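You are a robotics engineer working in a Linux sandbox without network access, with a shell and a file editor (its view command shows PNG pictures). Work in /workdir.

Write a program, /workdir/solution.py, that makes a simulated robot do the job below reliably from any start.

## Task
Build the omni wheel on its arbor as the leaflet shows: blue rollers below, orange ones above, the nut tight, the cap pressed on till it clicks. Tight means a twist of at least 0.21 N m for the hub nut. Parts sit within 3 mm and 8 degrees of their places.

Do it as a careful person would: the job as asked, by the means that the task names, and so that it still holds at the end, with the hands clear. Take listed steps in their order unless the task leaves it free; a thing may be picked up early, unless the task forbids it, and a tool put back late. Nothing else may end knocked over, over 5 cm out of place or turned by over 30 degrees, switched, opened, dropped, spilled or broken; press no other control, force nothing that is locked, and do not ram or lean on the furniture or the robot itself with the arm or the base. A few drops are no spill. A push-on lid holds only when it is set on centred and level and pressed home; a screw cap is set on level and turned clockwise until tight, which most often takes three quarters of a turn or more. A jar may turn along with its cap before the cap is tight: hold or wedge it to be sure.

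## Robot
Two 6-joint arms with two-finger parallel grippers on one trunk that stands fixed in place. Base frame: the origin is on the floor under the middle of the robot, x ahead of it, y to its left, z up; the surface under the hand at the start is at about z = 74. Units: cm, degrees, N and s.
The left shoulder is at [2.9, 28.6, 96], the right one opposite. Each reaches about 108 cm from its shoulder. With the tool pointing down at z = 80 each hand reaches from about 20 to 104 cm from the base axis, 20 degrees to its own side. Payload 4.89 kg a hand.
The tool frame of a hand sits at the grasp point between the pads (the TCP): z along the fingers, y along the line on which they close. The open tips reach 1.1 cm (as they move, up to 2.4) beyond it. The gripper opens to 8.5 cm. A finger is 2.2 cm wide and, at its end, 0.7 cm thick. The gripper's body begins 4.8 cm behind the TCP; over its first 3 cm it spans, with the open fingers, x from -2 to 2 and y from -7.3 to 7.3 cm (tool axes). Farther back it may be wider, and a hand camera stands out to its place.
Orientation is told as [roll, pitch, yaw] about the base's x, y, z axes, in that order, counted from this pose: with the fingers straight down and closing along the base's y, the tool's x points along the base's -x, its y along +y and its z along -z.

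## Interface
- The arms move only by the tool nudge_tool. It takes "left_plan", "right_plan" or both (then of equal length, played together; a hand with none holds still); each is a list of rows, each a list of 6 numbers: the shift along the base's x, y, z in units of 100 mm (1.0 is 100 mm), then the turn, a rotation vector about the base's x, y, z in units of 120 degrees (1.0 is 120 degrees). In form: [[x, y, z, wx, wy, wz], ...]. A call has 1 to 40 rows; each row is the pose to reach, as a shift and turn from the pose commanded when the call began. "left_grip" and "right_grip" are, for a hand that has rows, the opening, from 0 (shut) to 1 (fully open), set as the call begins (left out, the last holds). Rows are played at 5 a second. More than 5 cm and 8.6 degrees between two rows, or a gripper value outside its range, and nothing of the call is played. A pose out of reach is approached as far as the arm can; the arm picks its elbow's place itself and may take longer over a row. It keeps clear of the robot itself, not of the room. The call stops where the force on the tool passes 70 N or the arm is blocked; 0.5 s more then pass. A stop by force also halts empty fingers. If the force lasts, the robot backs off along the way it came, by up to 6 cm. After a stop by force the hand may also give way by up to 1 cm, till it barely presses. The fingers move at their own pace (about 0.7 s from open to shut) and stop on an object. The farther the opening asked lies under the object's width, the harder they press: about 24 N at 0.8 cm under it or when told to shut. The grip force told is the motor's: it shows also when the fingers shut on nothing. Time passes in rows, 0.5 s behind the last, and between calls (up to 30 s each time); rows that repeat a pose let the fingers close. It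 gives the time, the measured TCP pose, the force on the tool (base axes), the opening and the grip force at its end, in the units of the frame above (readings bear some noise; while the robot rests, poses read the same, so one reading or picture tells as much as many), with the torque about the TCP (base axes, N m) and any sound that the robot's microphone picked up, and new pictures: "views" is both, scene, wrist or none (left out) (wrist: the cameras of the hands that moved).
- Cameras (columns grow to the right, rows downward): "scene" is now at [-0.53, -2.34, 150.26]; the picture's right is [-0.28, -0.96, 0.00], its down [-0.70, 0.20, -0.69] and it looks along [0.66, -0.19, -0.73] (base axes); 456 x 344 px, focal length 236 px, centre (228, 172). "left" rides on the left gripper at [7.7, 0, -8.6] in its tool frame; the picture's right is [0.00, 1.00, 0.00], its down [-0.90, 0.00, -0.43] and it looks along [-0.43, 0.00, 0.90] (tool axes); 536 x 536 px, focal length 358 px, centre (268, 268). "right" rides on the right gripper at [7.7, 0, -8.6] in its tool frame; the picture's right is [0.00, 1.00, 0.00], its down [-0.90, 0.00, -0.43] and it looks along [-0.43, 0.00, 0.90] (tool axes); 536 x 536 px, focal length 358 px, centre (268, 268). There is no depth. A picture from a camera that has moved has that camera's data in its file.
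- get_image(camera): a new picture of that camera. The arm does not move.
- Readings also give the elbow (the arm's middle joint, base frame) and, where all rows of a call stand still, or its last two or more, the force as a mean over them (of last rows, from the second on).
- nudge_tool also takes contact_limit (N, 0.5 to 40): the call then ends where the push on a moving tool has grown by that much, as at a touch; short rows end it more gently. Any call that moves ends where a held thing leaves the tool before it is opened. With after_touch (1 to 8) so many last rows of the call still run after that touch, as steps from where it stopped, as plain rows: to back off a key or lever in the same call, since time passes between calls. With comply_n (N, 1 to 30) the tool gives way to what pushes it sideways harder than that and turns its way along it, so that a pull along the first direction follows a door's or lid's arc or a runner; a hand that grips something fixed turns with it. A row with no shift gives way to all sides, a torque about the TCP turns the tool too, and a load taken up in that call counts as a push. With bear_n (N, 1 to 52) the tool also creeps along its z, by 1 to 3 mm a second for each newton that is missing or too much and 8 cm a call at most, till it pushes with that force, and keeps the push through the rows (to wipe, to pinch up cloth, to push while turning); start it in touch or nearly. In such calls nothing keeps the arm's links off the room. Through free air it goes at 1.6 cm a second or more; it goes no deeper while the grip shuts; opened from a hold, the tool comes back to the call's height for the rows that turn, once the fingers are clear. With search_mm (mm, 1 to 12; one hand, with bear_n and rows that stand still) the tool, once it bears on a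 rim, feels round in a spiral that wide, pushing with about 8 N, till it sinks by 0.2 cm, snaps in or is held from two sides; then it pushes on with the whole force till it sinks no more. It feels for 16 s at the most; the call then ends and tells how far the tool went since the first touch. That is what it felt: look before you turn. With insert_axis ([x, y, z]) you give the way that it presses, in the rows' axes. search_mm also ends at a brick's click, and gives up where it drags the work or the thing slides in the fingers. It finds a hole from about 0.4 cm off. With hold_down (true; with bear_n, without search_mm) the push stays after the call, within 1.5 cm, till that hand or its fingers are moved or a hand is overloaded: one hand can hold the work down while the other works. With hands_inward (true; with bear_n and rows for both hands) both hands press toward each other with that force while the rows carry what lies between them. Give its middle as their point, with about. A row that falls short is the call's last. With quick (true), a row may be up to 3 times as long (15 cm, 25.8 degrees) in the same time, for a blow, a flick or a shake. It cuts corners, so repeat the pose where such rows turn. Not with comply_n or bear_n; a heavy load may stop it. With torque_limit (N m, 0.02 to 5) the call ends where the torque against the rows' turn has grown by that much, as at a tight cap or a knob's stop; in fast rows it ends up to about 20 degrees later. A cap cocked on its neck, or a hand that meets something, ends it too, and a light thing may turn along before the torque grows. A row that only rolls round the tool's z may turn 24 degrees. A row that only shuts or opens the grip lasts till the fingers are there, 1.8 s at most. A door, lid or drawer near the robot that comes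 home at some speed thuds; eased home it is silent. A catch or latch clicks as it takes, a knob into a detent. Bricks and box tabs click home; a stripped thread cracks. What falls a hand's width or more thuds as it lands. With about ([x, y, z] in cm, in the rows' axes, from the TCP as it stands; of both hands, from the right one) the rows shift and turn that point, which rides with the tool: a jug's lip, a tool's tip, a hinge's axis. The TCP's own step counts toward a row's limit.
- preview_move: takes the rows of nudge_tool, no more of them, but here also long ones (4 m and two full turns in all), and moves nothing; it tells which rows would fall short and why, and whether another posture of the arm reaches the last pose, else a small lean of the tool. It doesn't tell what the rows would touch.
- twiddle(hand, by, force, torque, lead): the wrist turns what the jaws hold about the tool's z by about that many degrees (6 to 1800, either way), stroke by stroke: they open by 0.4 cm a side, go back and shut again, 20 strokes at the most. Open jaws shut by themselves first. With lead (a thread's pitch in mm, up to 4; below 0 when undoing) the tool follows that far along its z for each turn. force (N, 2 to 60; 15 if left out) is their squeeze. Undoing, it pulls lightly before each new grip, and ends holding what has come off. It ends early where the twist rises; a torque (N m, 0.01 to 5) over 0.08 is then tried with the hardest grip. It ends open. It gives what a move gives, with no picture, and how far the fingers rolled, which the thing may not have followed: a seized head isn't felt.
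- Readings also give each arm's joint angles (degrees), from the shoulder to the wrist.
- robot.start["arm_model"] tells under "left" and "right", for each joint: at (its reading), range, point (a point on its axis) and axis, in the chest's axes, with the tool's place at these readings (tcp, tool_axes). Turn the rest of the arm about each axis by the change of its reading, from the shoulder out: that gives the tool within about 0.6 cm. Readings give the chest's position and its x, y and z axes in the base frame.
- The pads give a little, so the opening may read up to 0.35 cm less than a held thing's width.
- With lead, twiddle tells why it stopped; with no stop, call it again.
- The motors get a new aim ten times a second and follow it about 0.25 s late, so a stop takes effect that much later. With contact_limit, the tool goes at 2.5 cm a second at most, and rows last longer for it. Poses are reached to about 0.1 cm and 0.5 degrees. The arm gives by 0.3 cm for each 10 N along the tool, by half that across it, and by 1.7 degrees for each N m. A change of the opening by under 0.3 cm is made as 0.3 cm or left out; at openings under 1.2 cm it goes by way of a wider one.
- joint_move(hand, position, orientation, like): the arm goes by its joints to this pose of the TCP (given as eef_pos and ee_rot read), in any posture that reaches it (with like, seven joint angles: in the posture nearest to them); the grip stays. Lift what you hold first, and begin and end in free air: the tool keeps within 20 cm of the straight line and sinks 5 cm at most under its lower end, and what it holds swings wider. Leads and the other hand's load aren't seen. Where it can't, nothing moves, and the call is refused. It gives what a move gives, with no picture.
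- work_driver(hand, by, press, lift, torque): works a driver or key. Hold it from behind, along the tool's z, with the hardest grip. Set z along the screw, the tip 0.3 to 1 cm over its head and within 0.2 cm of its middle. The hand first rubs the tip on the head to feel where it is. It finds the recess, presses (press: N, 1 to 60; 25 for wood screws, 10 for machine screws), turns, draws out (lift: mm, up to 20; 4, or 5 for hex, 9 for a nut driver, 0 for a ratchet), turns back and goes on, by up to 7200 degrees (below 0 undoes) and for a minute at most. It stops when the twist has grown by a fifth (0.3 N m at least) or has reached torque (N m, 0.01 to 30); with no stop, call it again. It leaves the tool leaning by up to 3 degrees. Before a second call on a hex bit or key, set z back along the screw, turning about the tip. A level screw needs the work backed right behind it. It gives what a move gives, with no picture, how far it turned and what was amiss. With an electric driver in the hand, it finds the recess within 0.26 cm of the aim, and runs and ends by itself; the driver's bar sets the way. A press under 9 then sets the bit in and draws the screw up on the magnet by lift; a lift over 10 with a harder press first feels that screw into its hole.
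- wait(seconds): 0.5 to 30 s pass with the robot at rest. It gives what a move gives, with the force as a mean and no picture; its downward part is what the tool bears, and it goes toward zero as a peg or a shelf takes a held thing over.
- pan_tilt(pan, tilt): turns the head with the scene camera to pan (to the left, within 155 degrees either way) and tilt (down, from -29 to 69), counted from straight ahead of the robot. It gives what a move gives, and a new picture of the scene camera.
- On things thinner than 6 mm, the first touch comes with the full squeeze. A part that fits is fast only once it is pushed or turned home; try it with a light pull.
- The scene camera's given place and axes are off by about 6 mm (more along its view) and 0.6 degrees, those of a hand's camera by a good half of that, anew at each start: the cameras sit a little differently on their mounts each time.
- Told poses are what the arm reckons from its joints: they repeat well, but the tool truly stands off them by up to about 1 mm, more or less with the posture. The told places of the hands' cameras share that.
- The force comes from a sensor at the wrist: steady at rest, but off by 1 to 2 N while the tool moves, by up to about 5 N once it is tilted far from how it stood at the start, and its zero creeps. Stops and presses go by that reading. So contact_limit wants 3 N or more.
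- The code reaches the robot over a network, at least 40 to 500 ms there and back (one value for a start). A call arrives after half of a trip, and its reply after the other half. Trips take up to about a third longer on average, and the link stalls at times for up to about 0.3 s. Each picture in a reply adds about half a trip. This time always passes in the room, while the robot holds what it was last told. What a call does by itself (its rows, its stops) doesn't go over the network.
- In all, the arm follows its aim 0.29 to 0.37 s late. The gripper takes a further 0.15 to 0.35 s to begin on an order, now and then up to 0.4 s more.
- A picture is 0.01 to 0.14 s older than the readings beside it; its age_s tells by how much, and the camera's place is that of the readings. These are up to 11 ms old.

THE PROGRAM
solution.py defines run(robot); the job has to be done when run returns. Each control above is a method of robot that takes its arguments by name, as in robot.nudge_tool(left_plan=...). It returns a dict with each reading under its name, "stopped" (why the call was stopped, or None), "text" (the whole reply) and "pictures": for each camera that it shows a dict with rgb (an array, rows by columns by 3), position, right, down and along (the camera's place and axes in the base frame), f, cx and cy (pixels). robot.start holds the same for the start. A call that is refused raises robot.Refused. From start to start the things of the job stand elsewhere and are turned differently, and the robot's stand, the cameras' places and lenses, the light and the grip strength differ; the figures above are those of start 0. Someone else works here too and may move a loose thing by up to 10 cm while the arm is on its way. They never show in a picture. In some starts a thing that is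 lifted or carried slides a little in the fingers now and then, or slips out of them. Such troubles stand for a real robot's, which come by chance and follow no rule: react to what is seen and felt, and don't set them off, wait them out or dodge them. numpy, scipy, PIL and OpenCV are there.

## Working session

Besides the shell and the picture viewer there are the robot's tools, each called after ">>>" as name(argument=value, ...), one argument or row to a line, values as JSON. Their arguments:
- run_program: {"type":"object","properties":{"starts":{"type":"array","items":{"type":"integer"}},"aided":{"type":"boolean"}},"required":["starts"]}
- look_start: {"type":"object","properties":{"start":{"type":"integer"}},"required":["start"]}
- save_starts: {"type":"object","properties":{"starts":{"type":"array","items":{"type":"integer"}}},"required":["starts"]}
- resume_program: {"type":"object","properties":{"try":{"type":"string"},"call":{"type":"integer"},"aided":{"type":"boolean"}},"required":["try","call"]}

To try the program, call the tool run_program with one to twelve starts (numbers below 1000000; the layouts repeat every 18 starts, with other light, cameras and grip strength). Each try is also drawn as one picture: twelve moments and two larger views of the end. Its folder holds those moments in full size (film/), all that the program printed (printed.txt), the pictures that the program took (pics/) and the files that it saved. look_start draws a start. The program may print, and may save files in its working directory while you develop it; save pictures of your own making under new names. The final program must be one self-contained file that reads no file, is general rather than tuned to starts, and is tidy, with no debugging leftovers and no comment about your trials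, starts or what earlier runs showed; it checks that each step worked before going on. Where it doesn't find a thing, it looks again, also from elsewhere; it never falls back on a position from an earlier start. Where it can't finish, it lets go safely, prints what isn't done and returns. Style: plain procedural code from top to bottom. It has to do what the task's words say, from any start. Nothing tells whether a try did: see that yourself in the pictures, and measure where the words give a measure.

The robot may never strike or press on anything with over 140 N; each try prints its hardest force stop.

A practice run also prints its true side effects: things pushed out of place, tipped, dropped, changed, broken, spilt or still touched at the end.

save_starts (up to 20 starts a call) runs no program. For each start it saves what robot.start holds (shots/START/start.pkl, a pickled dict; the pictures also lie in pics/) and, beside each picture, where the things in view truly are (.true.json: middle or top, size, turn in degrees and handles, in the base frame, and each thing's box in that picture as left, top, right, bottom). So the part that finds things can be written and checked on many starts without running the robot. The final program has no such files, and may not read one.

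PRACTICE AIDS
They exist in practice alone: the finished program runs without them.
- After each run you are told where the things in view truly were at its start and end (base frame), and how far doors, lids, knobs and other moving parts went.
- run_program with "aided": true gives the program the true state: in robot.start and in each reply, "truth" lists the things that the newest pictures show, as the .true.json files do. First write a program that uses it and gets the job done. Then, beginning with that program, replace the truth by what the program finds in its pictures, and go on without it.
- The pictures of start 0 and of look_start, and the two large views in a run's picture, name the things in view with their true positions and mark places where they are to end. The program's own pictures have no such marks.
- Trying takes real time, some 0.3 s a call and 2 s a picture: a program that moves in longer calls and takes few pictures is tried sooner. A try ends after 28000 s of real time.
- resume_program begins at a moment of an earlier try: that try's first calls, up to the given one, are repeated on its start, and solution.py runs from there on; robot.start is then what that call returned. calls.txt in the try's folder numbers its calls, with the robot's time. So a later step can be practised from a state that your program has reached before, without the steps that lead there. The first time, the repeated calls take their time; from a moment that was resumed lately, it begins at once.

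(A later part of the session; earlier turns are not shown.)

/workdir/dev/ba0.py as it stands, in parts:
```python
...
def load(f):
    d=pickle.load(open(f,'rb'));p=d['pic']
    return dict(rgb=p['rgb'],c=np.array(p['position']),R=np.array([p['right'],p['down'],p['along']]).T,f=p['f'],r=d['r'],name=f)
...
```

```bash
cd /workdir; cat > dev/t2.py <<'E'
import pickle,json,numpy as np,cv2
ims=[]
for s in range(18):
    d=pickle.load(open(f'shots/{s}/start.pkl','rb'))
    out={}
    for c in ['right','left']:
        p=d['pictures'][c];R=np.array([p['right'],p['down'],p['along']]).T
        hsv=cv2.cvtColor(p['rgb'].astype(np.float32)/255,cv2.COLOR_RGB2HSV)
        def add(n,P):
            q=(np.array(P)-p['position'])@R;u=(q[:2]/q[2]*p['f']+267.5).round().astype(int)
            if 3<u[0]<532 and 3<u[1]<315: out.setdefault(c[0]+' '+n,[]).append(np.median(hsv[u[1]-2:u[1]+3,u[0]-2:u[0]+3].reshape(-1,3),0))
        T=json.load(open(f'shots/{s}/pics/000_{c}.true.json'))['things']
        for t in T:
            if 'box' in t and t['name'] in('blue roller','orange roller','hub cap'): add(t['name'][:5],t['centre'])
            if 'box' in t and t['name']=='hub nut': add('nut',np.array(t['centre'])+[0,1,.5])
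            if t['name']=='hub washer':
                add('wood',np.array(t['centre'])+[8,-18.5,-.8]);add('wood',np.array(t['centre'])+[8,8.5,-.8])
        g=(hsv[...,0]>90)&(hsv[...,0]<170)&(hsv[...,1]>.2)&(hsv[...,2]>.25)
        out[c[0]+' mat']=[np.median(hsv[g],0)]
        if c=='right': ims.append(cv2.resize(p['rgb'],(268,268),interpolation=cv2.INTER_AREA))
    print(s,' | '.join(k+' %d %.2f %.2f'%tuple(np.median(v,0)) for k,v in sorted(out.items()) if k[0]=='r'))
cv2.imwrite('view/a.png',np.vstack([np.hstack(ims[6*i:6*i+6]) for i in range(3)])[...,::-1])
E
python3 dev/t2.py
```

```text
0 r blue  214 0.68 0.43 | r hub c 3 0.78 0.65 | r mat 122 0.27 0.59 | r orang 24 0.81 0.88
1 r mat 136 0.31 0.49 | r orang 25 0.84 0.66
2 r blue  216 0.66 0.48 | r mat 116 0.27 0.42 | r orang 23 0.86 0.67 | r wood 30 0.51 0.60
3 r blue  216 0.65 0.60 | r mat 123 0.28 0.49 | r orang 24 0.82 0.79 | r wood 34 0.48 0.66
4 r blue  218 0.64 0.62 | r hub c 3 0.77 0.56 | r mat 125 0.27 0.49 | r orang 23 0.82 0.77 | r wood 32 0.44 0.68
5 r blue  215 0.68 0.55 | r mat 118 0.28 0.58
6 r blue  216 0.67 0.52 | r mat 123 0.28 0.41 | r orang 24 0.83 0.68 | r wood 34 0.46 0.58
7 r blue  216 0.75 0.36 | r mat 144 0.32 0.44 | r nut 49 0.92 0.18 | r orang 24 0.80 0.64 | r wood 34 0.38 0.59
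8 r blue  217 0.73 0.48 | r mat 143 0.31 0.46 | r orang 23 0.79 0.69 | r wood 33 0.39 0.63
9 r blue  216 0.63 0.55 | r hub c 4 0.71 0.61 | r mat 109 0.30 0.42 | r orang 23 0.87 0.70 | r wood 31 0.51 0.62
10 r hub c 2 0.74 0.50 | r mat 131 0.29 0.39 | r orang 23 0.83 0.61 | r wood 32 0.45 0.55
11 r blue  216 0.68 0.60 | r hub c 2 0.77 0.64 | r mat 126 0.28 0.50 | r orang 24 0.80 0.80 | r wood 34 0.46 0.68
12 r blue  215 0.65 0.53 | r mat 116 0.28 0.52 | r orang 23 0.80 0.85 | r wood 33 0.49 0.70
13 r blue  216 0.74 0.35 | r hub c 4 0.89 0.23 | r mat 136 0.32 0.33 | r orang 24 0.83 0.52 | r wood 33 0.46 0.43
14 r blue  218 0.70 0.60 | r hub c 2 0.71 0.52 | r mat 140 0.30 0.39 | r nut 140 0.29 0.37 | r orang 23 0.79 0.69 | r wood 31 0.41 0.47
15 r blue  214 0.69 0.42 | r mat 122 0.28 0.39 | r orang 23 0.85 0.64 | r wood 33 0.47 0.55
16 r blue  216 0.67 0.44 | r mat 120 0.27 0.42 | r orang 23 0.83 0.73 | r wood 31 0.46 0.59
17 r blue  214 0.63 0.56 | r hub c 4 0.77 0.62 | r mat 112 0.31 0.45 | r nut 40 0.78 0.65 | r orang 24 0.86 0.74 | r wood 34 0.53 0.62
```

View /workdir/view/a.png

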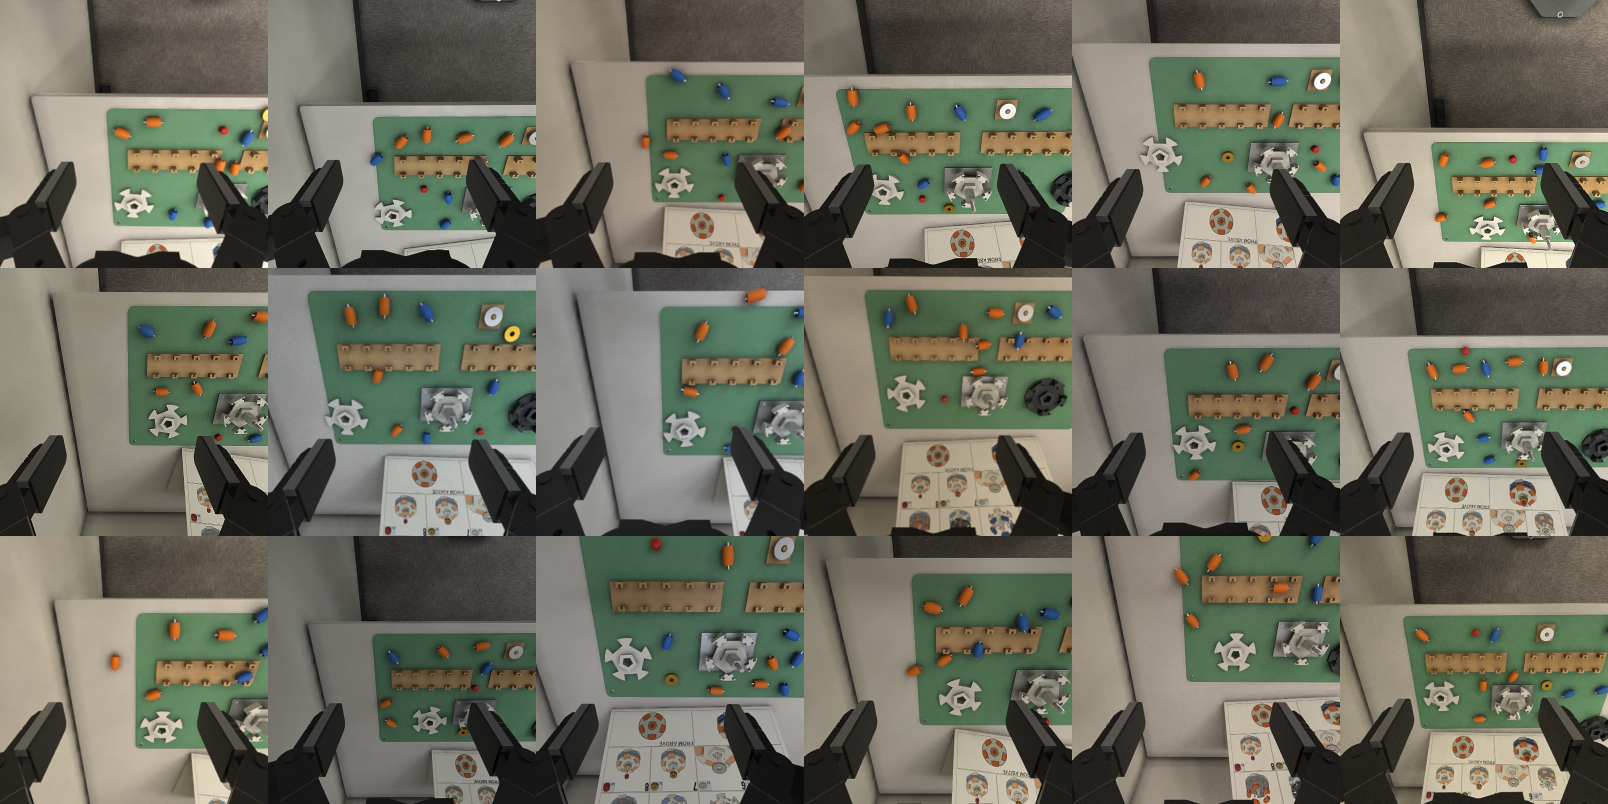

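```bash
cd /workdir; python3 - <<'E'
import pickle,numpy as np
from scipy.spatial.transform import Rotation as Rot
R0=np.diag([-1.,1,-1])
for s in range(0,18,2):
    d=pickle.load(open(f'shots/{s}/start.pkl','rb'))
    p=d['pictures']['right'];R=np.array([p['right'],p['down'],p['along']]).T
    Rt=Rot.from_euler('xyz',d['right_ee_rot'],degrees=True).as_matrix()@R0
    print(s,((p['position']-d['right_eef_pos'])@Rt).round(2),(Rt.T@R)[:,2].round(4),d['chest position'],d['arm_model']['right']['point'][0])
E
cat > dev/p1_shapes.py <<'E'
"""Builds the omni wheel on its arbor with the right hand, guided by that hand's camera.

Lengths are in cm, angles in degrees, forces in N. A "thing" is a dict with its kind, place p and axes R.
"""
from types import SimpleNamespace

import cv2
import numpy as np
from scipy.spatial.transform import Rotation

# ---------------------------------------------------------------- the parts

DECK = 2.1             # height of one carrier, which is also the step between the two rows of rollers
SEAT_RADIUS = 4.45     # from the arbor to the axle of a seated roller
SEAT_DEPTH = 0.30      # from a carrier's top down to that axle
ARBOR_HEIGHT = 4.05    # from the mat up to the top of the lower carrier
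STUD_TOP = 5.95        # from there up to the end of the stud
UP = np.array([0.0, 0.0, 1.0])


def turned(vector):
    """Rotation matrix of a rotation vector in degrees."""
    return Rotation.from_rotvec(np.asarray(vector, float), degrees=True).as_matrix()


def heading(angle):
    return np.array([np.cos(np.radians(angle)), np.sin(np.radians(angle)), 0.0])


def bearing(vector):
    return np.degrees(np.arctan2(vector[1], vector[0]))


def wrapped(angle, period=360):
    return (angle + period / 2) % period - period / 2


def spun(points, angle):
    return np.asarray(points, float) @ turned(angle * UP)[:2, :2].T


def ring(radius, corners=40, start=0.0):
    return np.array([radius * heading(start + 360 * k / corners)[:2] for k in range(corners)])


def pentagon(apothem):
    return ring(apothem / np.cos(np.radians(36)), 5, 36)


def block(x, y, half_x, half_y):
    return np.array([[x + a * half_x, y + b * half_y] for a, b in ((-1, -1), (1, -1), (1, 1), (-1, 1))])


def lobe(slotted):
    """Outline of the lobe between the pockets at 0 and 72 degrees, from one pocket's floor to the next."""
    slot = [(4.18, 1.57), (4.18, 2.18), (4.72, 2.18), (4.72, 1.57)] if slotted else []
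    side = np.array([(3.33, 1.57)] + slot)
    rim = [5.35 * heading(a)[:2] for a in np.linspace(17.07, 54.93, 7)]
    return np.vstack([side, rim, spun(side[::-1] * [1, -1], 72)])


def star(start):
    return np.vstack([spun(lobe(False), start + 72 * k) for k in range(5)])


def roller_deck(start, floor):
    """Plate, slotted lobes and hub of a carrier whose top is at height 0 and whose first pocket is at start."""
    lobes = [spun(np.vstack([lobe(True), 4.116 * heading(36)[:2]]), start + 72 * k) for k in range(5)]
    return ([(spun(pentagon(3.33), start), floor, -1.08)] + [(outline, floor, 0.0) for outline in lobes]
            + [(pentagon(1.75), -1.08, 0.0)])


def prism_shape(prisms, bore=None):
    """Edge samples and a height map of a stack of upright prisms (outline, bottom, top)."""
    cell = 0.04
    half = max(np.abs(outline).max() for outline, _, _ in prisms) + 0.5
    heights = np.full((int(2 * half / cell) + 1,) * 2, -99.0, np.float32)
    for outline, _, top in sorted(prisms, key=lambda prism: prism[2]):
        cv2.fillPoly(heights, [np.round((outline + half) / cell * 16).astype(np.int32)], top, shift=4)
    rims = list(prisms)
    if bore is not None:
        cv2.fillPoly(heights, [np.round((bore + half) / cell * 16).astype(np.int32)], -99.0, shift=4)
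        rims.append((bore[::-1], None, float(heights.max())))
    shape = {"heights": heights, "half": half, "cell": cell}
    samples = []
    for outline, bottom, top in rims:
        for a, b in zip(outline, np.roll(outline, -1, 0)):
            length = np.linalg.norm(b - a)
            along = (b - a) / length
            count = max(1, int(length / 0.2))
            for share in (np.arange(count) + 0.5) / count:
                at, out = a + share * (b - a), np.array([along[1], -along[0]])
                beside = height_in(shape, at + 0.1 * out)
                if beside < top - 0.1 and height_in(shape, at - 0.1 * out) < top + 0.1:
                    samples.append([*at, top, *along, 0, 0])
                if bottom is not None and beside < bottom + 0.1:
                    samples.append([*at, bottom, *along, 0, 1])
    samples = np.array(samples)
    shape.update(points=samples[:, :3], tangents=samples[:, 3:6], low=samples[:, 6] > 0, prisms=prisms)
    return shape


def height_in(shape, at):
    index = np.clip(np.round((at[..., :2] + shape["half"]) / shape["cell"]), 0, len(shape["heights"]) - 1).astype(int)
    return shape["heights"][index[..., 1], index[..., 0]]


def round_shape(profile, circles, colour):
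    """A convex solid about its z axis: its profile (z, radius) and the sharp circles on its end faces."""
    rings = [np.c_[ring(radius, 72), np.full(72, z)] for z, radius in profile]
    return {"hull": np.vstack(rings), "circles": circles, "colour": colour}


BARREL = [(z, 1.0 - 0.2 * (z / 1.5) ** 2) for z in np.linspace(-1.5, 1.5, 11)]
BORE = pentagon(1.01)
POST = [(pentagon(0.96), 0.0, 2.7), (ring(0.45, 12), 2.7, STUD_TOP)]
FOOT = [(block(0, 0, 4.5, 6.0), -ARBOR_HEIGHT, 0.6 - ARBOR_HEIGHT)]
RACK = [(block(0, 0, 2.8, 11.0), 0.0, 0.5)] + [(block(x, y, 0.45, 0.7), 0.5, 1.85)
                                                for x in (-2.1, 2.1) for y in 4.4 * np.arange(-2, 3)]
SHAPES = {
    "arbor": prism_shape(roller_deck(0, -1.65) + POST),
    "carrier": prism_shape([(star(0), -DECK, 0.65 - DECK)] + roller_deck(36, 0.65 - DECK), BORE),
    "cover": prism_shape([(star(36), -1.55, -0.9), (pentagon(1.75), -0.9, 0.0)], BORE),
    "rack": prism_shape(RACK),
    "blue": round_shape(BARREL, [], "blue"),
    "orange": round_shape(BARREL, [], "orange"),
    "washer": round_shape([(-0.3, 1.7), (0.0, 1.7)], [(0.0, 0.52)], None),
    "nut": round_shape([(-1.0, 1.48), (0.0, 1.48)], [(0.0, 0.5)], "brass"),
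    "cap": round_shape([(-1.35, 0.9), (-0.25, 0.9), (-0.08, 0.82), (0.0, 0.66)], [], "red"),
}
E
cat > dev/p2_vision.py <<'E'


# ---------------------------------------------------------------- seeing

MOUNT_PLACE = np.array([7.7, 0.0, -8.65])
MOUNT_AXES = np.array([[0.0, -0.9031, -0.4295], [1.0, 0.0, 0.0], [0.0, -0.4295, 0.9031]])
COLOURS = {  # hue range, least and greatest saturation
    "blue": (200, 240, 0.45, 1.0), "orange": (13, 31, 0.68, 1.0), "red": (-15, 11, 0.55, 1.0),
    "brass": (35, 66, 0.55, 1.0), "wood": (24, 44, 0.28, 0.66), "mat": (85, 170, 0.15, 0.55),
}

state = SimpleNamespace()


def tip_depth(opening):
    """How far the finger tips reach beyond the TCP."""
    return np.sqrt(5.75 ** 2 - (opening / 2 - 0.565) ** 2) - 3.3


def finger_blocks(opening):
    """Convex pieces of the fingers and their links, as corner points in the tool frame."""
    tip, gap = tip_depth(opening), opening / 2
    pieces = [[(1.1, gap, tip), (1.1, gap + 0.75, tip), (1.1, gap, tip - 3.8), (1.1, gap + 0.75, tip - 3.8)],
              [(0.8, gap + 0.7, tip - 0.7), (0.8, gap + 1.4, tip - 0.7), (0.8, gap + 0.7, tip - 4), (0.8, gap + 1.4, tip - 4)],
              [(1.95, gap + 0.1, tip - 3.8), (1.95, gap + 1.5, tip - 3.8), (1.4, gap + 3.1, tip - 4.4),
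               (1.4, 6.4 + 0.11 * opening, -6.8), (1.95, 0.9, -6.8)]]
    return [np.array([(s * x, side * y, z) for x, y, z in piece for s in (-1, 1)]) for piece in pieces for side in (-1, 1)]


def make_view(picture, opening):
    """A picture with the pose of the tool that carried the camera."""
    axes = np.array([picture["right"], picture["down"], picture["along"]], float).T @ MOUNT_AXES.T
    axes = Rotation.from_matrix(axes).as_matrix()
    rgb = cv2.GaussianBlur(picture["rgb"].astype(np.float32), (0, 0), 0.7)
    return {"p": np.array(picture["position"], float) - axes @ MOUNT_PLACE, "R": axes, "f": picture["f"],
            "centre": np.array([picture["cx"], picture["cy"]]) - 0.5, "rgb": rgb, "opening": opening,
            "hsv": cv2.cvtColor(rgb / 255, cv2.COLOR_RGB2HSV), "masks": {}}


def eye(view):
    """Place and axes of the camera, with the calibrated error of its mount."""
    return view["p"] + view["R"] @ state.lens_place, view["R"] @ state.lens_axes


def project(view, points):
    place, axes = eye(view)
    local = (points - place) @ axes
    return local[..., :2] / np.maximum(local[..., 2:], 0.1) * view["f"] + view["centre"]


def sample(image, pixels):
    pixels = pixels.astype(np.float32)
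    flat = pixels if pixels.ndim == 3 else pixels[None]
    values = cv2.remap(image, flat[..., 0], flat[..., 1], cv2.INTER_LINEAR)
    return values if pixels.ndim == 3 else values[0]


def mask(view, name):
    """Pixels of a colour, or ("clear") those that neither the hand nor the picture's border spoils."""
    if name not in view["masks"]:
        hue, saturation, value = cv2.split(view["hsv"])
        if name == "clear":
            found = np.zeros(hue.shape, np.uint8)
            found[3:-40, 3:-3] = 1
            for piece in finger_blocks(view["opening"]):
                corners = project(view, view["p"] + piece @ view["R"].T)
                cv2.fillConvexPoly(found, cv2.convexHull(corners.round().astype(np.int32)), 0)
            found = cv2.erode(found, np.ones((7, 7), np.uint8))
        else:
            first, last, pale, strong = COLOURS[name]
            found = ((hue - first) % 360 <= last - first) & (saturation >= pale) & (saturation <= strong) & (value > 0.09)
        view["masks"][name] = found.astype(np.float32)
    return view["masks"][name]


def hidden(thing, points, place):
    """Which points the body of a prism-shaped thing hides from a camera at place."""
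    shape = SHAPES[thing["kind"]]
    points, place = (points - thing["p"]) @ thing["R"], (place - thing["p"]) @ thing["R"]
    rays = place - points
    rays /= np.linalg.norm(rays, axis=1, keepdims=True)
    steps = points[:, None] + rays[:, None] * np.r_[np.arange(0.2, 3, 0.15), np.arange(3, 11, 0.4)][:, None]
    return (height_in(shape, steps) > steps[..., 2] + 0.03).any(1)


def contour(thing, view):
    """Visible edge points of a thing, their normals in the picture, and which of them lie on its silhouette."""
    shape, (place, _) = SHAPES[thing["kind"]], eye(view)
    if "hull" in shape:
        cloud = thing["p"] + shape["hull"] @ thing["R"].T
        pixels = project(view, cloud)
        order = cv2.convexHull((pixels - pixels.mean(0)).astype(np.float32), returnPoints=False)[:, 0]
        order = np.r_[order, order[0]]
        path = np.r_[0, np.cumsum(np.linalg.norm(np.diff(pixels[order], axis=0), axis=1))]
        marks = np.linspace(0, path[-1], int(np.clip(path[-1] / 2.5, 20, 120)), endpoint=False)
        points, ahead, behind = (np.stack([np.interp((marks + shift) % path[-1], path, c) for c in cloud[order].T], 1)
                                 for shift in (0, 1, -1))
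        tangents, outer = ahead - behind, np.ones(len(points), bool)
        for z, radius in shape["circles"]:
            circle = thing["p"] + np.c_[ring(radius, 24), np.full(24, z)] @ thing["R"].T
            points = np.vstack([points, circle])
            tangents = np.vstack([tangents, np.roll(circle, -1, 0) - np.roll(circle, 1, 0)])
            outer = np.r_[outer, np.zeros(24, bool)]
    else:
        points, tangents = thing["p"] + shape["points"] @ thing["R"].T, shape["tangents"] @ thing["R"].T
        rays = (place - points) / np.linalg.norm(place - points, axis=1, keepdims=True)
        facing = (np.cross(tangents, thing["R"][:, 2]) * rays).sum(1)
        keep = ~hidden(thing, points, place) & (~shape["low"] | (facing > 0.2))
        points, tangents, outer = points[keep], tangents[keep], np.zeros(keep.sum(), bool)
    keep = sample(mask(view, "clear"), project(view, points)) > 0.99 if len(points) else outer
    for other in thing.get("behind", []):
        keep &= ~hidden(other, points, place)
    points, tangents, outer = points[keep], tangents[keep], outer[keep]
    along = project(view, points + 0.01 * tangents) - project(view, points)
    along /= np.linalg.norm(along, axis=1, keepdims=True) + 1e-9
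    return points, np.c_[along[:, 1], -along[:, 0]], outer


def edge_offsets(view, pixels, normals, outer, colour, reach):
    """Distance along each normal to the likeliest edge in the picture; nan where there is none."""
    steps = np.arange(-reach - 1.5, reach + 1.6, 0.5)
    lines = pixels[:, None] + steps[None, :, None] * normals[:, None]
    side = normals[:, None, ::-1] * [1, -1]
    rgb = sum(sample(view["rgb"], lines + k * side) for k in (-1, 0, 1)) / 3
    channels = rgb @ np.array([[0.33, 1, 0], [0.33, -1, 0.8], [0.33, 0, -0.8]]) * [0.4 if colour else 1.2, 1, 1]
    slope = np.linalg.norm(channels[:, 4:] - channels[:, :-4], axis=2) / np.sqrt(rgb[:, 2:-2].mean(2) + 20)
    before, here, after = slope[:, :-2], slope[:, 1:-1], slope[:, 2:]
    steps, lines = steps[3:-3], lines[:, 3:-3]
    score = np.where((here >= before) & (here > after) & (here > 0.35), np.sqrt(here), 0) * np.exp(-(steps / reach) ** 2)
    if colour:
        inside, outside = (sample(mask(view, colour), lines + k * normals[:, None]) for k in (-2.5, 3))
        score *= ~outer[:, None] | ((inside > 0.5) & (outside < 0.5))
    rows, best = np.arange(len(pixels)), score.argmax(1)
    before, here, after = before[rows, best], here[rows, best], after[rows, best]
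    offsets = steps[best] + 0.25 * (after - before) / np.maximum(2 * here - before - after, 1e-6)
    return np.where(score[rows, best] > 0, offsets, np.nan)


def refine(thing, views, spread, reaches=(7, 5, 3, 2, 2), frame=np.eye(3), calibrate=False):
    """Fits a thing's pose to the edges in the views, and with calibrate the camera's mount as well.

    spread holds the doubt about the given pose along and about the axes of frame. The result's "support" is the share
    of the visible edges that the pictures bear out, and "seen" their number.
    """
    thing, colour = dict(thing), SHAPES[thing["kind"]].get("colour")
    doubt = np.r_[spread[:3], np.radians(spread[3:]), [0.5] * 3, [0.01] * 3, [0.015] * 3 * len(views)]
    doubt[6:12] *= 1 if calibrate else 1e-4
    total = np.zeros(len(doubt))
    for reach in reaches:
        slopes, misses = [np.zeros((0, len(doubt)))], [np.zeros(0)]
        for k, view in enumerate(views):
            view = dict(view, p=view["p"] + total[12 + 3 * k:15 + 3 * k])
            points, normals, outer = contour(thing, view)
            if len(points) == 0:
                continue
            place, axes = eye(view)
            local = (points - place) @ axes
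            pull = np.c_[normals, -(normals * local[:, :2]).sum(1) / local[:, 2]] * view["f"] / local[:, 2:] @ axes.T
            slope = np.zeros((len(points), len(doubt)))
            slope[:, :6] = np.c_[pull @ frame, np.cross(points - thing["p"], pull) @ frame]
            slope[:, 6:12] = -np.c_[pull @ view["R"], np.cross(points - place, pull) @ view["R"]]
            slope[:, 12 + 3 * k:15 + 3 * k] = -pull
            slopes.append(slope)
            misses.append(edge_offsets(view, project(view, points), normals, outer, colour, reach))
        slope, miss = np.vstack(slopes), np.concatenate(misses)
        thing["seen"], found = len(miss), np.isfinite(miss)
        slope, miss, step = slope[found], miss[found], np.zeros(len(doubt))
        for scale in reach * np.array([0.7, 0.4, 0.25, 0.2]):
            weight = 1 / (1 + ((miss - slope @ step) / scale) ** 2) ** 2 / 0.6 ** 2
            step = np.linalg.solve(slope.T * weight @ slope + np.diag(doubt ** -2.0),
                                   slope.T * weight @ miss - total / doubt ** 2)
        total += step
        thing["p"] = thing["p"] + frame @ step[:3]
        thing["R"] = turned(np.degrees(frame @ step[3:6])) @ thing["R"]
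        thing["support"] = (np.abs(miss - slope @ step) < 0.9).sum() / max(thing["seen"], 1)
        thing["jitter"] = total[12:].reshape(-1, 3)
        if calibrate:
            state.lens_place = state.lens_place + step[6:9]
            state.lens_axes = turned(np.degrees(step[9:12])) @ state.lens_axes
            for view in views:
                view["masks"].pop("clear", None)
    return thing
E
cat > dev/dbg.py <<'E'
import pickle,glob,sys
def overlay(view,things,zoom=2,half=None):
    im=cv2.resize(np.clip(view['rgb'],0,255).astype(np.uint8),None,fx=zoom,fy=zoom,interpolation=cv2.INTER_CUBIC)
    for t in things:
        pts,n,o=contour(t,view)
        for u in project(view,pts): cv2.circle(im,tuple(np.round(((u+.5)*zoom-.5)*8).astype(int)),7,(255,0,255),-1,cv2.LINE_AA,3)
    if half:
        c=((project(view,things[0]['p'])+.5)*zoom).astype(int);h=int(half*zoom)
        im=cv2.copyMakeBorder(im,h,h,h,h,0);c=np.clip(c,0,536*zoom-1);im=im[c[1]:c[1]+2*h,c[0]:c[0]+2*h]
    return im
def sheet(ims,cols,out='view/a.png'):
    ims=list(ims)
    while len(ims)%cols: ims.append(ims[0]*0)
    cv2.imwrite(out,np.vstack([np.hstack(ims[i:i+cols]) for i in range(0,len(ims),cols)])[...,::-1])
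def oldview(f):
    d=pickle.load(open(f,'rb'));return make_view(d['pic'],d['r'].get('right_opening',8.53))
def show(t): return '%s p %s z-axis %s yaw %.2f sup %.2f n %d'%(t['kind'],t['p'].round(3),t['R'][:,2].round(3),bearing(t['R'][:,0]),t.get('support',-1),t.get('seen',-1))
np.set_printoptions(suppress=True,linewidth=170,precision=3)
E
cat > dev/t3.py <<'E'
for f in ('p1_shapes','p2_vision','dbg'): exec(open(f'dev/{f}.py').read())
import time
V=[oldview(f) for f in sorted(glob.glob('runs/004_start0/A*.pkl'))]
for sel in (range(12),[0,3,8],[0,3,8,6],[2,4,7,9,11],[0,1,5,10]):
    state.lens_place=MOUNT_PLACE.copy();state.lens_axes=MOUNT_AXES.copy()
    t0=time.time()
    a=refine(dict(kind='arbor',p=np.array([80.5,-14.5,78.25]),R=turned([0,0,36])),[V[i] for i in sel],[1,1,1,.01,.01,5],(14,10,7,5,3,2,2,2),calibrate=True)
    print(show(a),state.lens_place-MOUNT_PLACE,Rotation.from_matrix(state.lens_axes@MOUNT_AXES.T).as_rotvec(degrees=True),time.time()-t0)
    if len(sel)==12: print(a['jitter'].T);keep=(state.lens_place,state.lens_axes,a)
state.lens_place,state.lens_axes,a=keep
pickle.dump(keep,open('dev/cal0.pkl','wb'))
M=[oldview(f) for f in sorted(glob.glob('runs/004_start0/M*.pkl'))]
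C=[oldview(f) for f in sorted(glob.glob('runs/004_start0/C*.pkl'))]
m=refine(dict(kind='carrier',p=np.array([81.45,-.45,76.3]),R=turned([0,0,31])),M,[1,1,1,2,2,5]);print(show(m))
c=refine(dict(kind='cover',p=np.array([83.1,-37.3,75.75]),R=turned([0,0,-5])),C,[1,1,1,2,2,5]);print(show(c))
sheet([overlay(V[0],[a],3,130),overlay(V[11],[a],3,130),overlay(M[2],[m],3,130),overlay(C[2],[c],3,130)],2)
E
python3 dev/t3.py
```

```text
0 [ 7.67 -0.03 -8.64] [-4.309e-01  7.000e-04  9.024e-01] [-0.0, -0.0, 95.99] [6.0, -42.0, 0.0]
2 [ 7.68 -0.03 -8.65] [-4.303e-01  2.000e-04  9.027e-01] [-0.01, 0.0, 96.01] [6.0, -42.0, 0.0]
4 [ 7.66  0.03 -8.65] [-0.43    0.0011  0.9029] [0.01, -0.01, 96.02] [6.0, -42.0, 0.0]
6 [ 7.65  0.03 -8.68] [-0.4299 -0.0011  0.9029] [-0.0, 0.01, 96.0] [6.0, -42.0, 0.0]
8 [ 7.63 -0.05 -8.67] [-4.291e-01  6.000e-04  9.033e-01] [-0.0, 0.01, 96.01] [6.0, -42.0, 0.0]
10 [ 7.66  0.03 -8.68] [-4.299e-01 -4.000e-04  9.029e-01] [-0.0, 0.01, 95.99] [6.0, -42.0, 0.0]
12 [ 7.71 -0.04 -8.67] [-4.298e-01 -5.000e-04  9.029e-01] [-0.01, -0.0, 96.0] [6.0, -42.0, 0.0]
14 [ 7.74 -0.02 -8.67] [-0.43   -0.0018  0.903 ] [0.0, 0.0, 95.99] [6.0, -42.0, 0.0]
16 [ 7.63  0.01 -8.65] [-0.4302 -0.0017  0.9028] [0.01, -0.01, 96.01] [6.0, -42.0, 0.0]
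arbor p [ 80.511 -14.504  78.3  ] z-axis [-0.  0.  1.] yaw 36.08 sup 0.71 n 5303 [-0.044 -0.152 -0.347] [ 0.503  0.265 -0.361] 0.46330881118774414
[[ 0.004  0.    -0.012  0.011 -0.004  0.016  0.008 -0.021  0.006 -0.012  0.002  0.002]
 [ 0.016  0.005 -0.013 -0.009  0.002  0.008 -0.007 -0.    -0.    -0.011  0.007  0.003]
 [ 0.004 -0.005 -0.004  0.003 -0.002  0.001  0.007 -0.007  0.002  0.002 -0.005  0.002]]
arbor p [ 80.501 -14.507  77.975] z-axis [-0.  0.  1.] yaw 35.70 sup 0.68 n 1360 [-0.057 -0.115 -0.082] [ 0.426  0.388 -0.   ] 0.09868073463439941
arbor p [ 80.502 -14.506  78.175] z-axis [-0. -0.  1.] yaw 35.76 sup 0.66 n 1804 [-0.074 -0.1   -0.289] [ 0.5    0.438 -0.045] 0.12915349006652832
arbor p [ 80.527 -14.499  78.258] z-axis [ 0. -0.  1.] yaw 35.94 sup 0.70 n 2208 [ 0.005 -0.092 -0.271] [ 0.611  0.108 -0.189] 0.18175768852233887
arbor p [ 80.507 -14.526  78.297] z-axis [-0. -0.  1.] yaw 35.85 sup 0.77 n 1740 [-0.149 -0.16  -0.375] [ 0.41   0.554 -0.151] 0.1330122947692871
carrier p [81.439 -0.387 76.283] z-axis [0.006 0.004 1.   ] yaw 31.21 sup 0.72 n 2990
cover p [ 83.15  -37.357  75.817] z-axis [ 0.001 -0.002  1.   ] yaw -4.71 sup 0.84 n 2592
```

View /workdir/view/a.png

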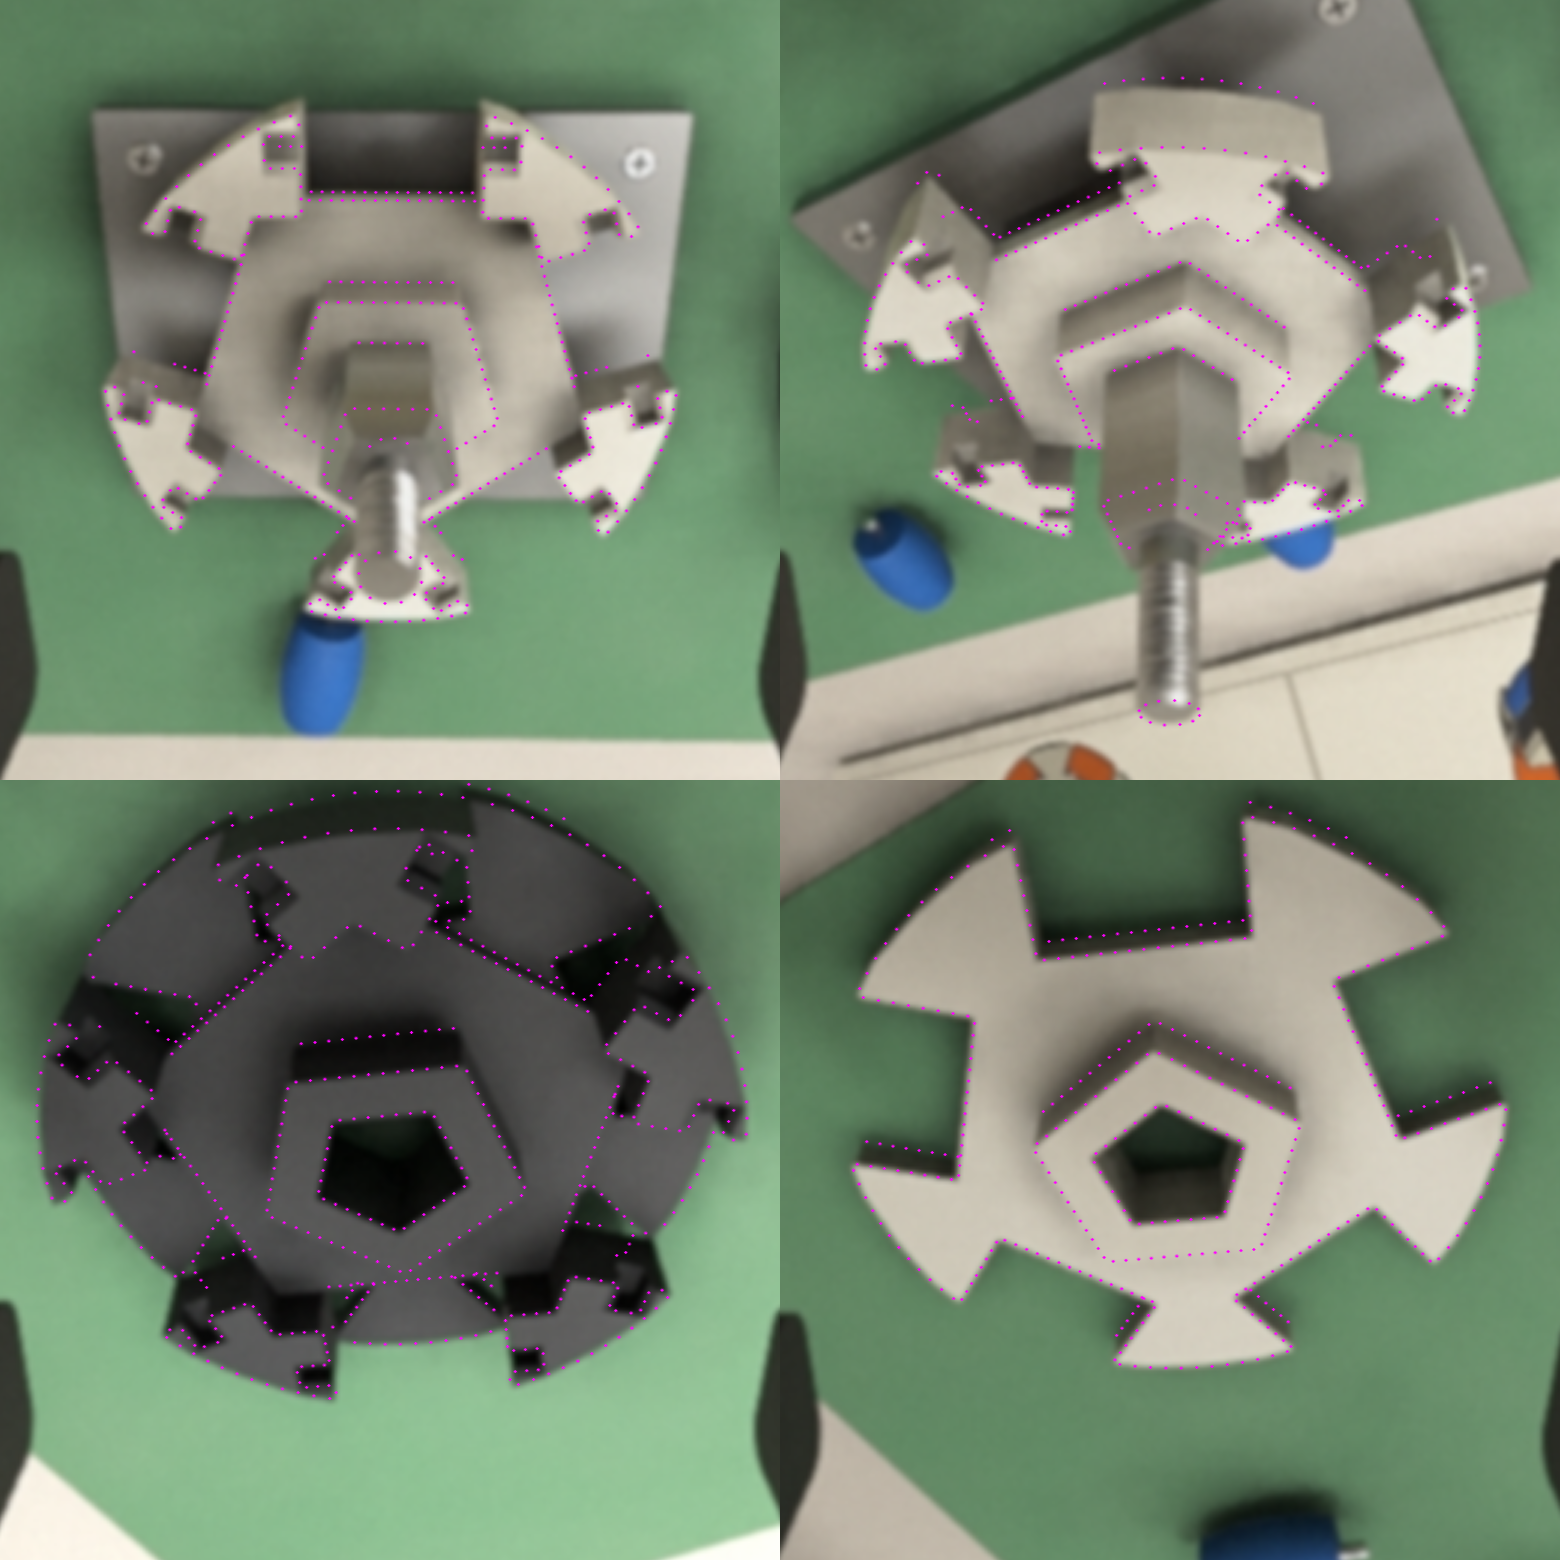

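```bash
cd /workdir; cat > dev/t4.py <<'E'
for f in ('p1_shapes','p2_vision','dbg'): exec(open(f'dev/{f}.py').read())
def groups(t,V,reach=4):
    G={}
    sh=SHAPES[t['kind']]
    W=t['p']+sh['points']@t['R'].T
    for k,v in enumerate(V):
        v=dict(v,p=v['p']+t['jitter'][k])
        pts,n,o=contour(t,v);u=project(v,pts);m=edge_offsets(v,u,n,o,None,reach)
        idx=np.linalg.norm(pts[:,None]-W[None],axis=2).argmin(1)
        out=np.cross(sh['tangents'][idx],UP);d=(out*sh['points'][idx]).sum(1)
        a=((project(v,pts+0.01*out@t['R'].T)-u)*n).sum(1)*100;b=((project(v,pts+0.01*t['R'][:,2])-u)*n).sum(1)*100
        for i in range(len(pts)):
            if np.isfinite(m[i]): G.setdefault((round(sh['points'][idx[i],2],2),round(d[i],1),bool(sh['low'][idx[i]])),[]).append((a[i],b[i],m[i],d[i]))
    for key in sorted(G):
        g=np.array(G[key])
        if len(g)<25: continue
        x=np.zeros(2)
        for s in (3,2,1,.7,.7):
            w=1/(1+((g[:,2]-g[:,:2]@x)/s)**2)**2
            x=np.linalg.solve(g[:,:2].T*w@g[:,:2]+np.eye(2)*5,g[:,:2].T*w@g[:,2])
        print('  ',key,'d %.3f n %d  out %+.3f z %+.3f  inl %.2f'%(g[:,3].mean(),len(g),*x,(abs(g[:,2]-g[:,:2]@x)<.7).mean()))
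V=[oldview(f) for f in sorted(glob.glob('runs/004_start0/A*.pkl')+glob.glob('runs/006_start0/S?.pkl')+glob.glob('runs/003_start0/arb?.pkl'))]
state.lens_place=MOUNT_PLACE.copy();state.lens_axes=MOUNT_AXES.copy()
a=refine(dict(kind='arbor',p=np.array([80.5,-14.5,78.25]),R=turned([0,0,36])),V,[1,1,1,.01,.01,5],(14,10,7,5,3,2,2,2),calibrate=True)
print(show(a),state.lens_place-MOUNT_PLACE,Rotation.from_matrix(state.lens_axes@MOUNT_AXES.T).as_rotvec(degrees=True))
pickle.dump((state.lens_place,state.lens_axes,a),open('dev/cal0.pkl','wb'))
groups(a,V)
M=[oldview(f) for f in sorted(glob.glob('runs/004_start0/M*.pkl')+glob.glob('runs/003_start0/mid?.pkl'))]
C=[oldview(f) for f in sorted(glob.glob('runs/004_start0/C*.pkl')+glob.glob('runs/003_start0/cov?.pkl'))]
m=refine(dict(kind='carrier',p=np.array([81.45,-.45,76.3]),R=turned([0,0,31])),M,[1,1,1,.01,.01,5]);print(show(m));groups(m,M)
c=refine(dict(kind='cover',p=np.array([83.1,-37.3,75.75]),R=turned([0,0,-5])),C,[1,1,1,.01,.01,5]);print(show(c));groups(c,C)
E
python3 - <<'E'
s=open('/workdir/dev/p1_shapes.py').read()
s=s.replace("roller_deck(0, -1.65)","roller_deck(0, -1.48)")
open('/workdir/dev/p1_shapes.py','w').write(s)
E
python3 dev/t4.py
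```

```text
arbor p [ 80.514 -14.504  78.31 ] z-axis [0. 0. 1.] yaw 36.03 sup 0.73 n 8170 [ 0.013 -0.115 -0.306] [ 0.574  0.07  -0.286]
   (np.float64(-1.48), np.float64(-4.7), True) d -4.720 n 110  out +0.242 z +0.474  inl 0.44
   (np.float64(-1.48), np.float64(-2.2), True) d -2.180 n 47  out +0.122 z +0.296  inl 0.34
   (np.float64(-1.48), np.float64(-1.6), True) d -1.569 n 226  out -0.017 z +0.055  inl 0.85
   (np.float64(-1.48), np.float64(3.3), True) d 3.330 n 179  out +0.003 z -0.009  inl 0.82
   (np.float64(-1.48), np.float64(5.3), True) d 5.342 n 98  out -0.048 z +0.001  inl 0.88
   (np.float64(-1.08), np.float64(1.7), True) d 1.750 n 56  out +0.035 z +0.067  inl 0.79
   (np.float64(-1.08), np.float64(1.8), True) d 1.750 n 102  out +0.029 z +0.029  inl 0.85
   (np.float64(-1.08), np.float64(3.3), False) d 3.330 n 1323  out +0.031 z -0.012  inl 0.87
   (np.float64(0.0), np.float64(-4.7), False) d -4.720 n 544  out +0.008 z -0.137  inl 0.74
   (np.float64(0.0), np.float64(-3.3), False) d -3.330 n 701  out +0.022 z -0.008  inl 0.96
   (np.float64(0.0), np.float64(-2.2), False) d -2.180 n 364  out +0.022 z +0.002  inl 0.96
   (np.float64(0.0), np.float64(-1.6), False) d -1.569 n 903  out +0.002 z +0.000  inl 0.86
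   (np.float64(0.0), np.float64(1.0), True) d 0.960 n 131  out +0.035 z +0.007  inl 0.82
   (np.float64(0.0), np.float64(1.7), False) d 1.750 n 509  out +0.003 z -0.002  inl 0.90
   (np.float64(0.0), np.float64(1.8), False) d 1.750 n 404  out +0.000 z -0.010  inl 0.92
   (np.float64(0.0), np.float64(4.2), False) d 4.180 n 547  out +0.073 z -0.156  inl 0.69
   (np.float64(0.0), np.float64(5.3), False) d 5.342 n 1060  out -0.007 z +0.015  inl 0.76
   (np.float64(2.7), np.float64(0.4), True) d 0.435 n 51  out +0.040 z +0.128  inl 0.29
   (np.float64(2.7), np.float64(1.0), False) d 0.960 n 384  out +0.037 z +0.033  inl 0.49
   (np.float64(5.95), np.float64(0.4), False) d 0.435 n 194  out -0.063 z +0.009  inl 0.54
carrier p [81.436 -0.4   76.279] z-axis [0. 0. 1.] yaw 31.14 sup 0.72 n 4134
   (np.float64(-2.1), np.float64(-1.6), True) d -1.569 n 69  out +0.035 z +0.243  inl 0.81
   (np.float64(-2.1), np.float64(5.3), True) d 5.342 n 38  out -0.026 z +0.050  inl 0.87
   (np.float64(-1.45), np.float64(-4.7), True) d -4.720 n 39  out +0.096 z +0.178  inl 0.31
   (np.float64(-1.45), np.float64(-1.6), False) d -1.569 n 371  out -0.004 z +0.014  inl 0.88
   (np.float64(-1.45), np.float64(-1.6), True) d -1.569 n 124  out -0.024 z +0.046  inl 0.85
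   (np.float64(-1.45), np.float64(3.3), False) d 3.330 n 88  out +0.037 z +0.028  inl 0.80
   (np.float64(-1.45), np.float64(3.3), True) d 3.330 n 82  out -0.114 z -0.136  inl 0.72
   (np.float64(-1.45), np.float64(5.3), False) d 5.342 n 342  out -0.031 z -0.018  inl 0.81
   (np.float64(-1.45), np.float64(5.3), True) d 5.342 n 26  out -0.014 z +0.040  inl 0.77
   (np.float64(-1.08), np.float64(1.7), True) d 1.750 n 47  out -0.029 z -0.049  inl 0.96
   (np.float64(-1.08), np.float64(1.8), True) d 1.750 n 37  out -0.007 z +0.017  inl 1.00
   (np.float64(-1.08), np.float64(3.3), False) d 3.330 n 496  out +0.033 z +0.013  inl 0.86
   (np.float64(0.0), np.float64(-4.7), False) d -4.720 n 208  out +0.001 z -0.126  inl 0.60
   (np.float64(0.0), np.float64(-3.3), False) d -3.330 n 279  out +0.004 z -0.005  inl 0.95
   (np.float64(0.0), np.float64(-2.2), False) d -2.180 n 140  out +0.009 z +0.003  inl 0.96
   (np.float64(0.0), np.float64(-1.6), False) d -1.569 n 333  out -0.013 z -0.001  inl 0.86
   (np.float64(0.0), np.float64(-1.0), False) d -1.010 n 245  out +0.007 z +0.018  inl 0.97
   (np.float64(0.0), np.float64(1.7), False) d 1.750 n 243  out +0.018 z +0.012  inl 0.98
   (np.float64(0.0), np.float64(1.8), False) d 1.750 n 174  out +0.015 z +0.014  inl 0.99
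   (np.float64(0.0), np.float64(4.2), False) d 4.180 n 207  out -0.095 z +0.083  inl 0.53
   (np.float64(0.0), np.float64(5.3), False) d 5.342 n 420  out -0.028 z -0.020  inl 0.83
cover p [ 83.147 -37.352  75.809] z-axis [-0. -0.  1.] yaw -4.78 sup 0.83 n 3250
   (np.float64(-1.55), np.float64(-1.6), True) d -1.569 n 202  out -0.006 z +0.022  inl 0.70
   (np.float64(-1.55), np.float64(3.3), True) d 3.330 n 88  out -0.123 z -0.156  inl 0.72
   (np.float64(-1.55), np.float64(5.3), True) d 5.342 n 50  out -0.074 z -0.062  inl 0.50
   (np.float64(-0.9), np.float64(-1.6), False) d -1.569 n 720  out +0.017 z -0.011  inl 0.99
   (np.float64(-0.9), np.float64(1.7), True) d 1.750 n 55  out -0.002 z -0.007  inl 0.62
   (np.float64(-0.9), np.float64(1.8), True) d 1.750 n 46  out -0.021 z -0.037  inl 0.59
   (np.float64(-0.9), np.float64(3.3), False) d 3.330 n 675  out +0.043 z +0.003  inl 1.00
   (np.float64(-0.9), np.float64(5.3), False) d 5.342 n 540  out -0.010 z -0.005  inl 0.90
   (np.float64(0.0), np.float64(-1.0), False) d -1.010 n 315  out +0.026 z +0.015  inl 0.99
   (np.float64(0.0), np.float64(1.7), False) d 1.750 n 306  out +0.008 z -0.015  inl 0.97
   (np.float64(0.0), np.float64(1.8), False) d 1.750 n 215  out +0.006 z -0.002  inl 0.99
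```

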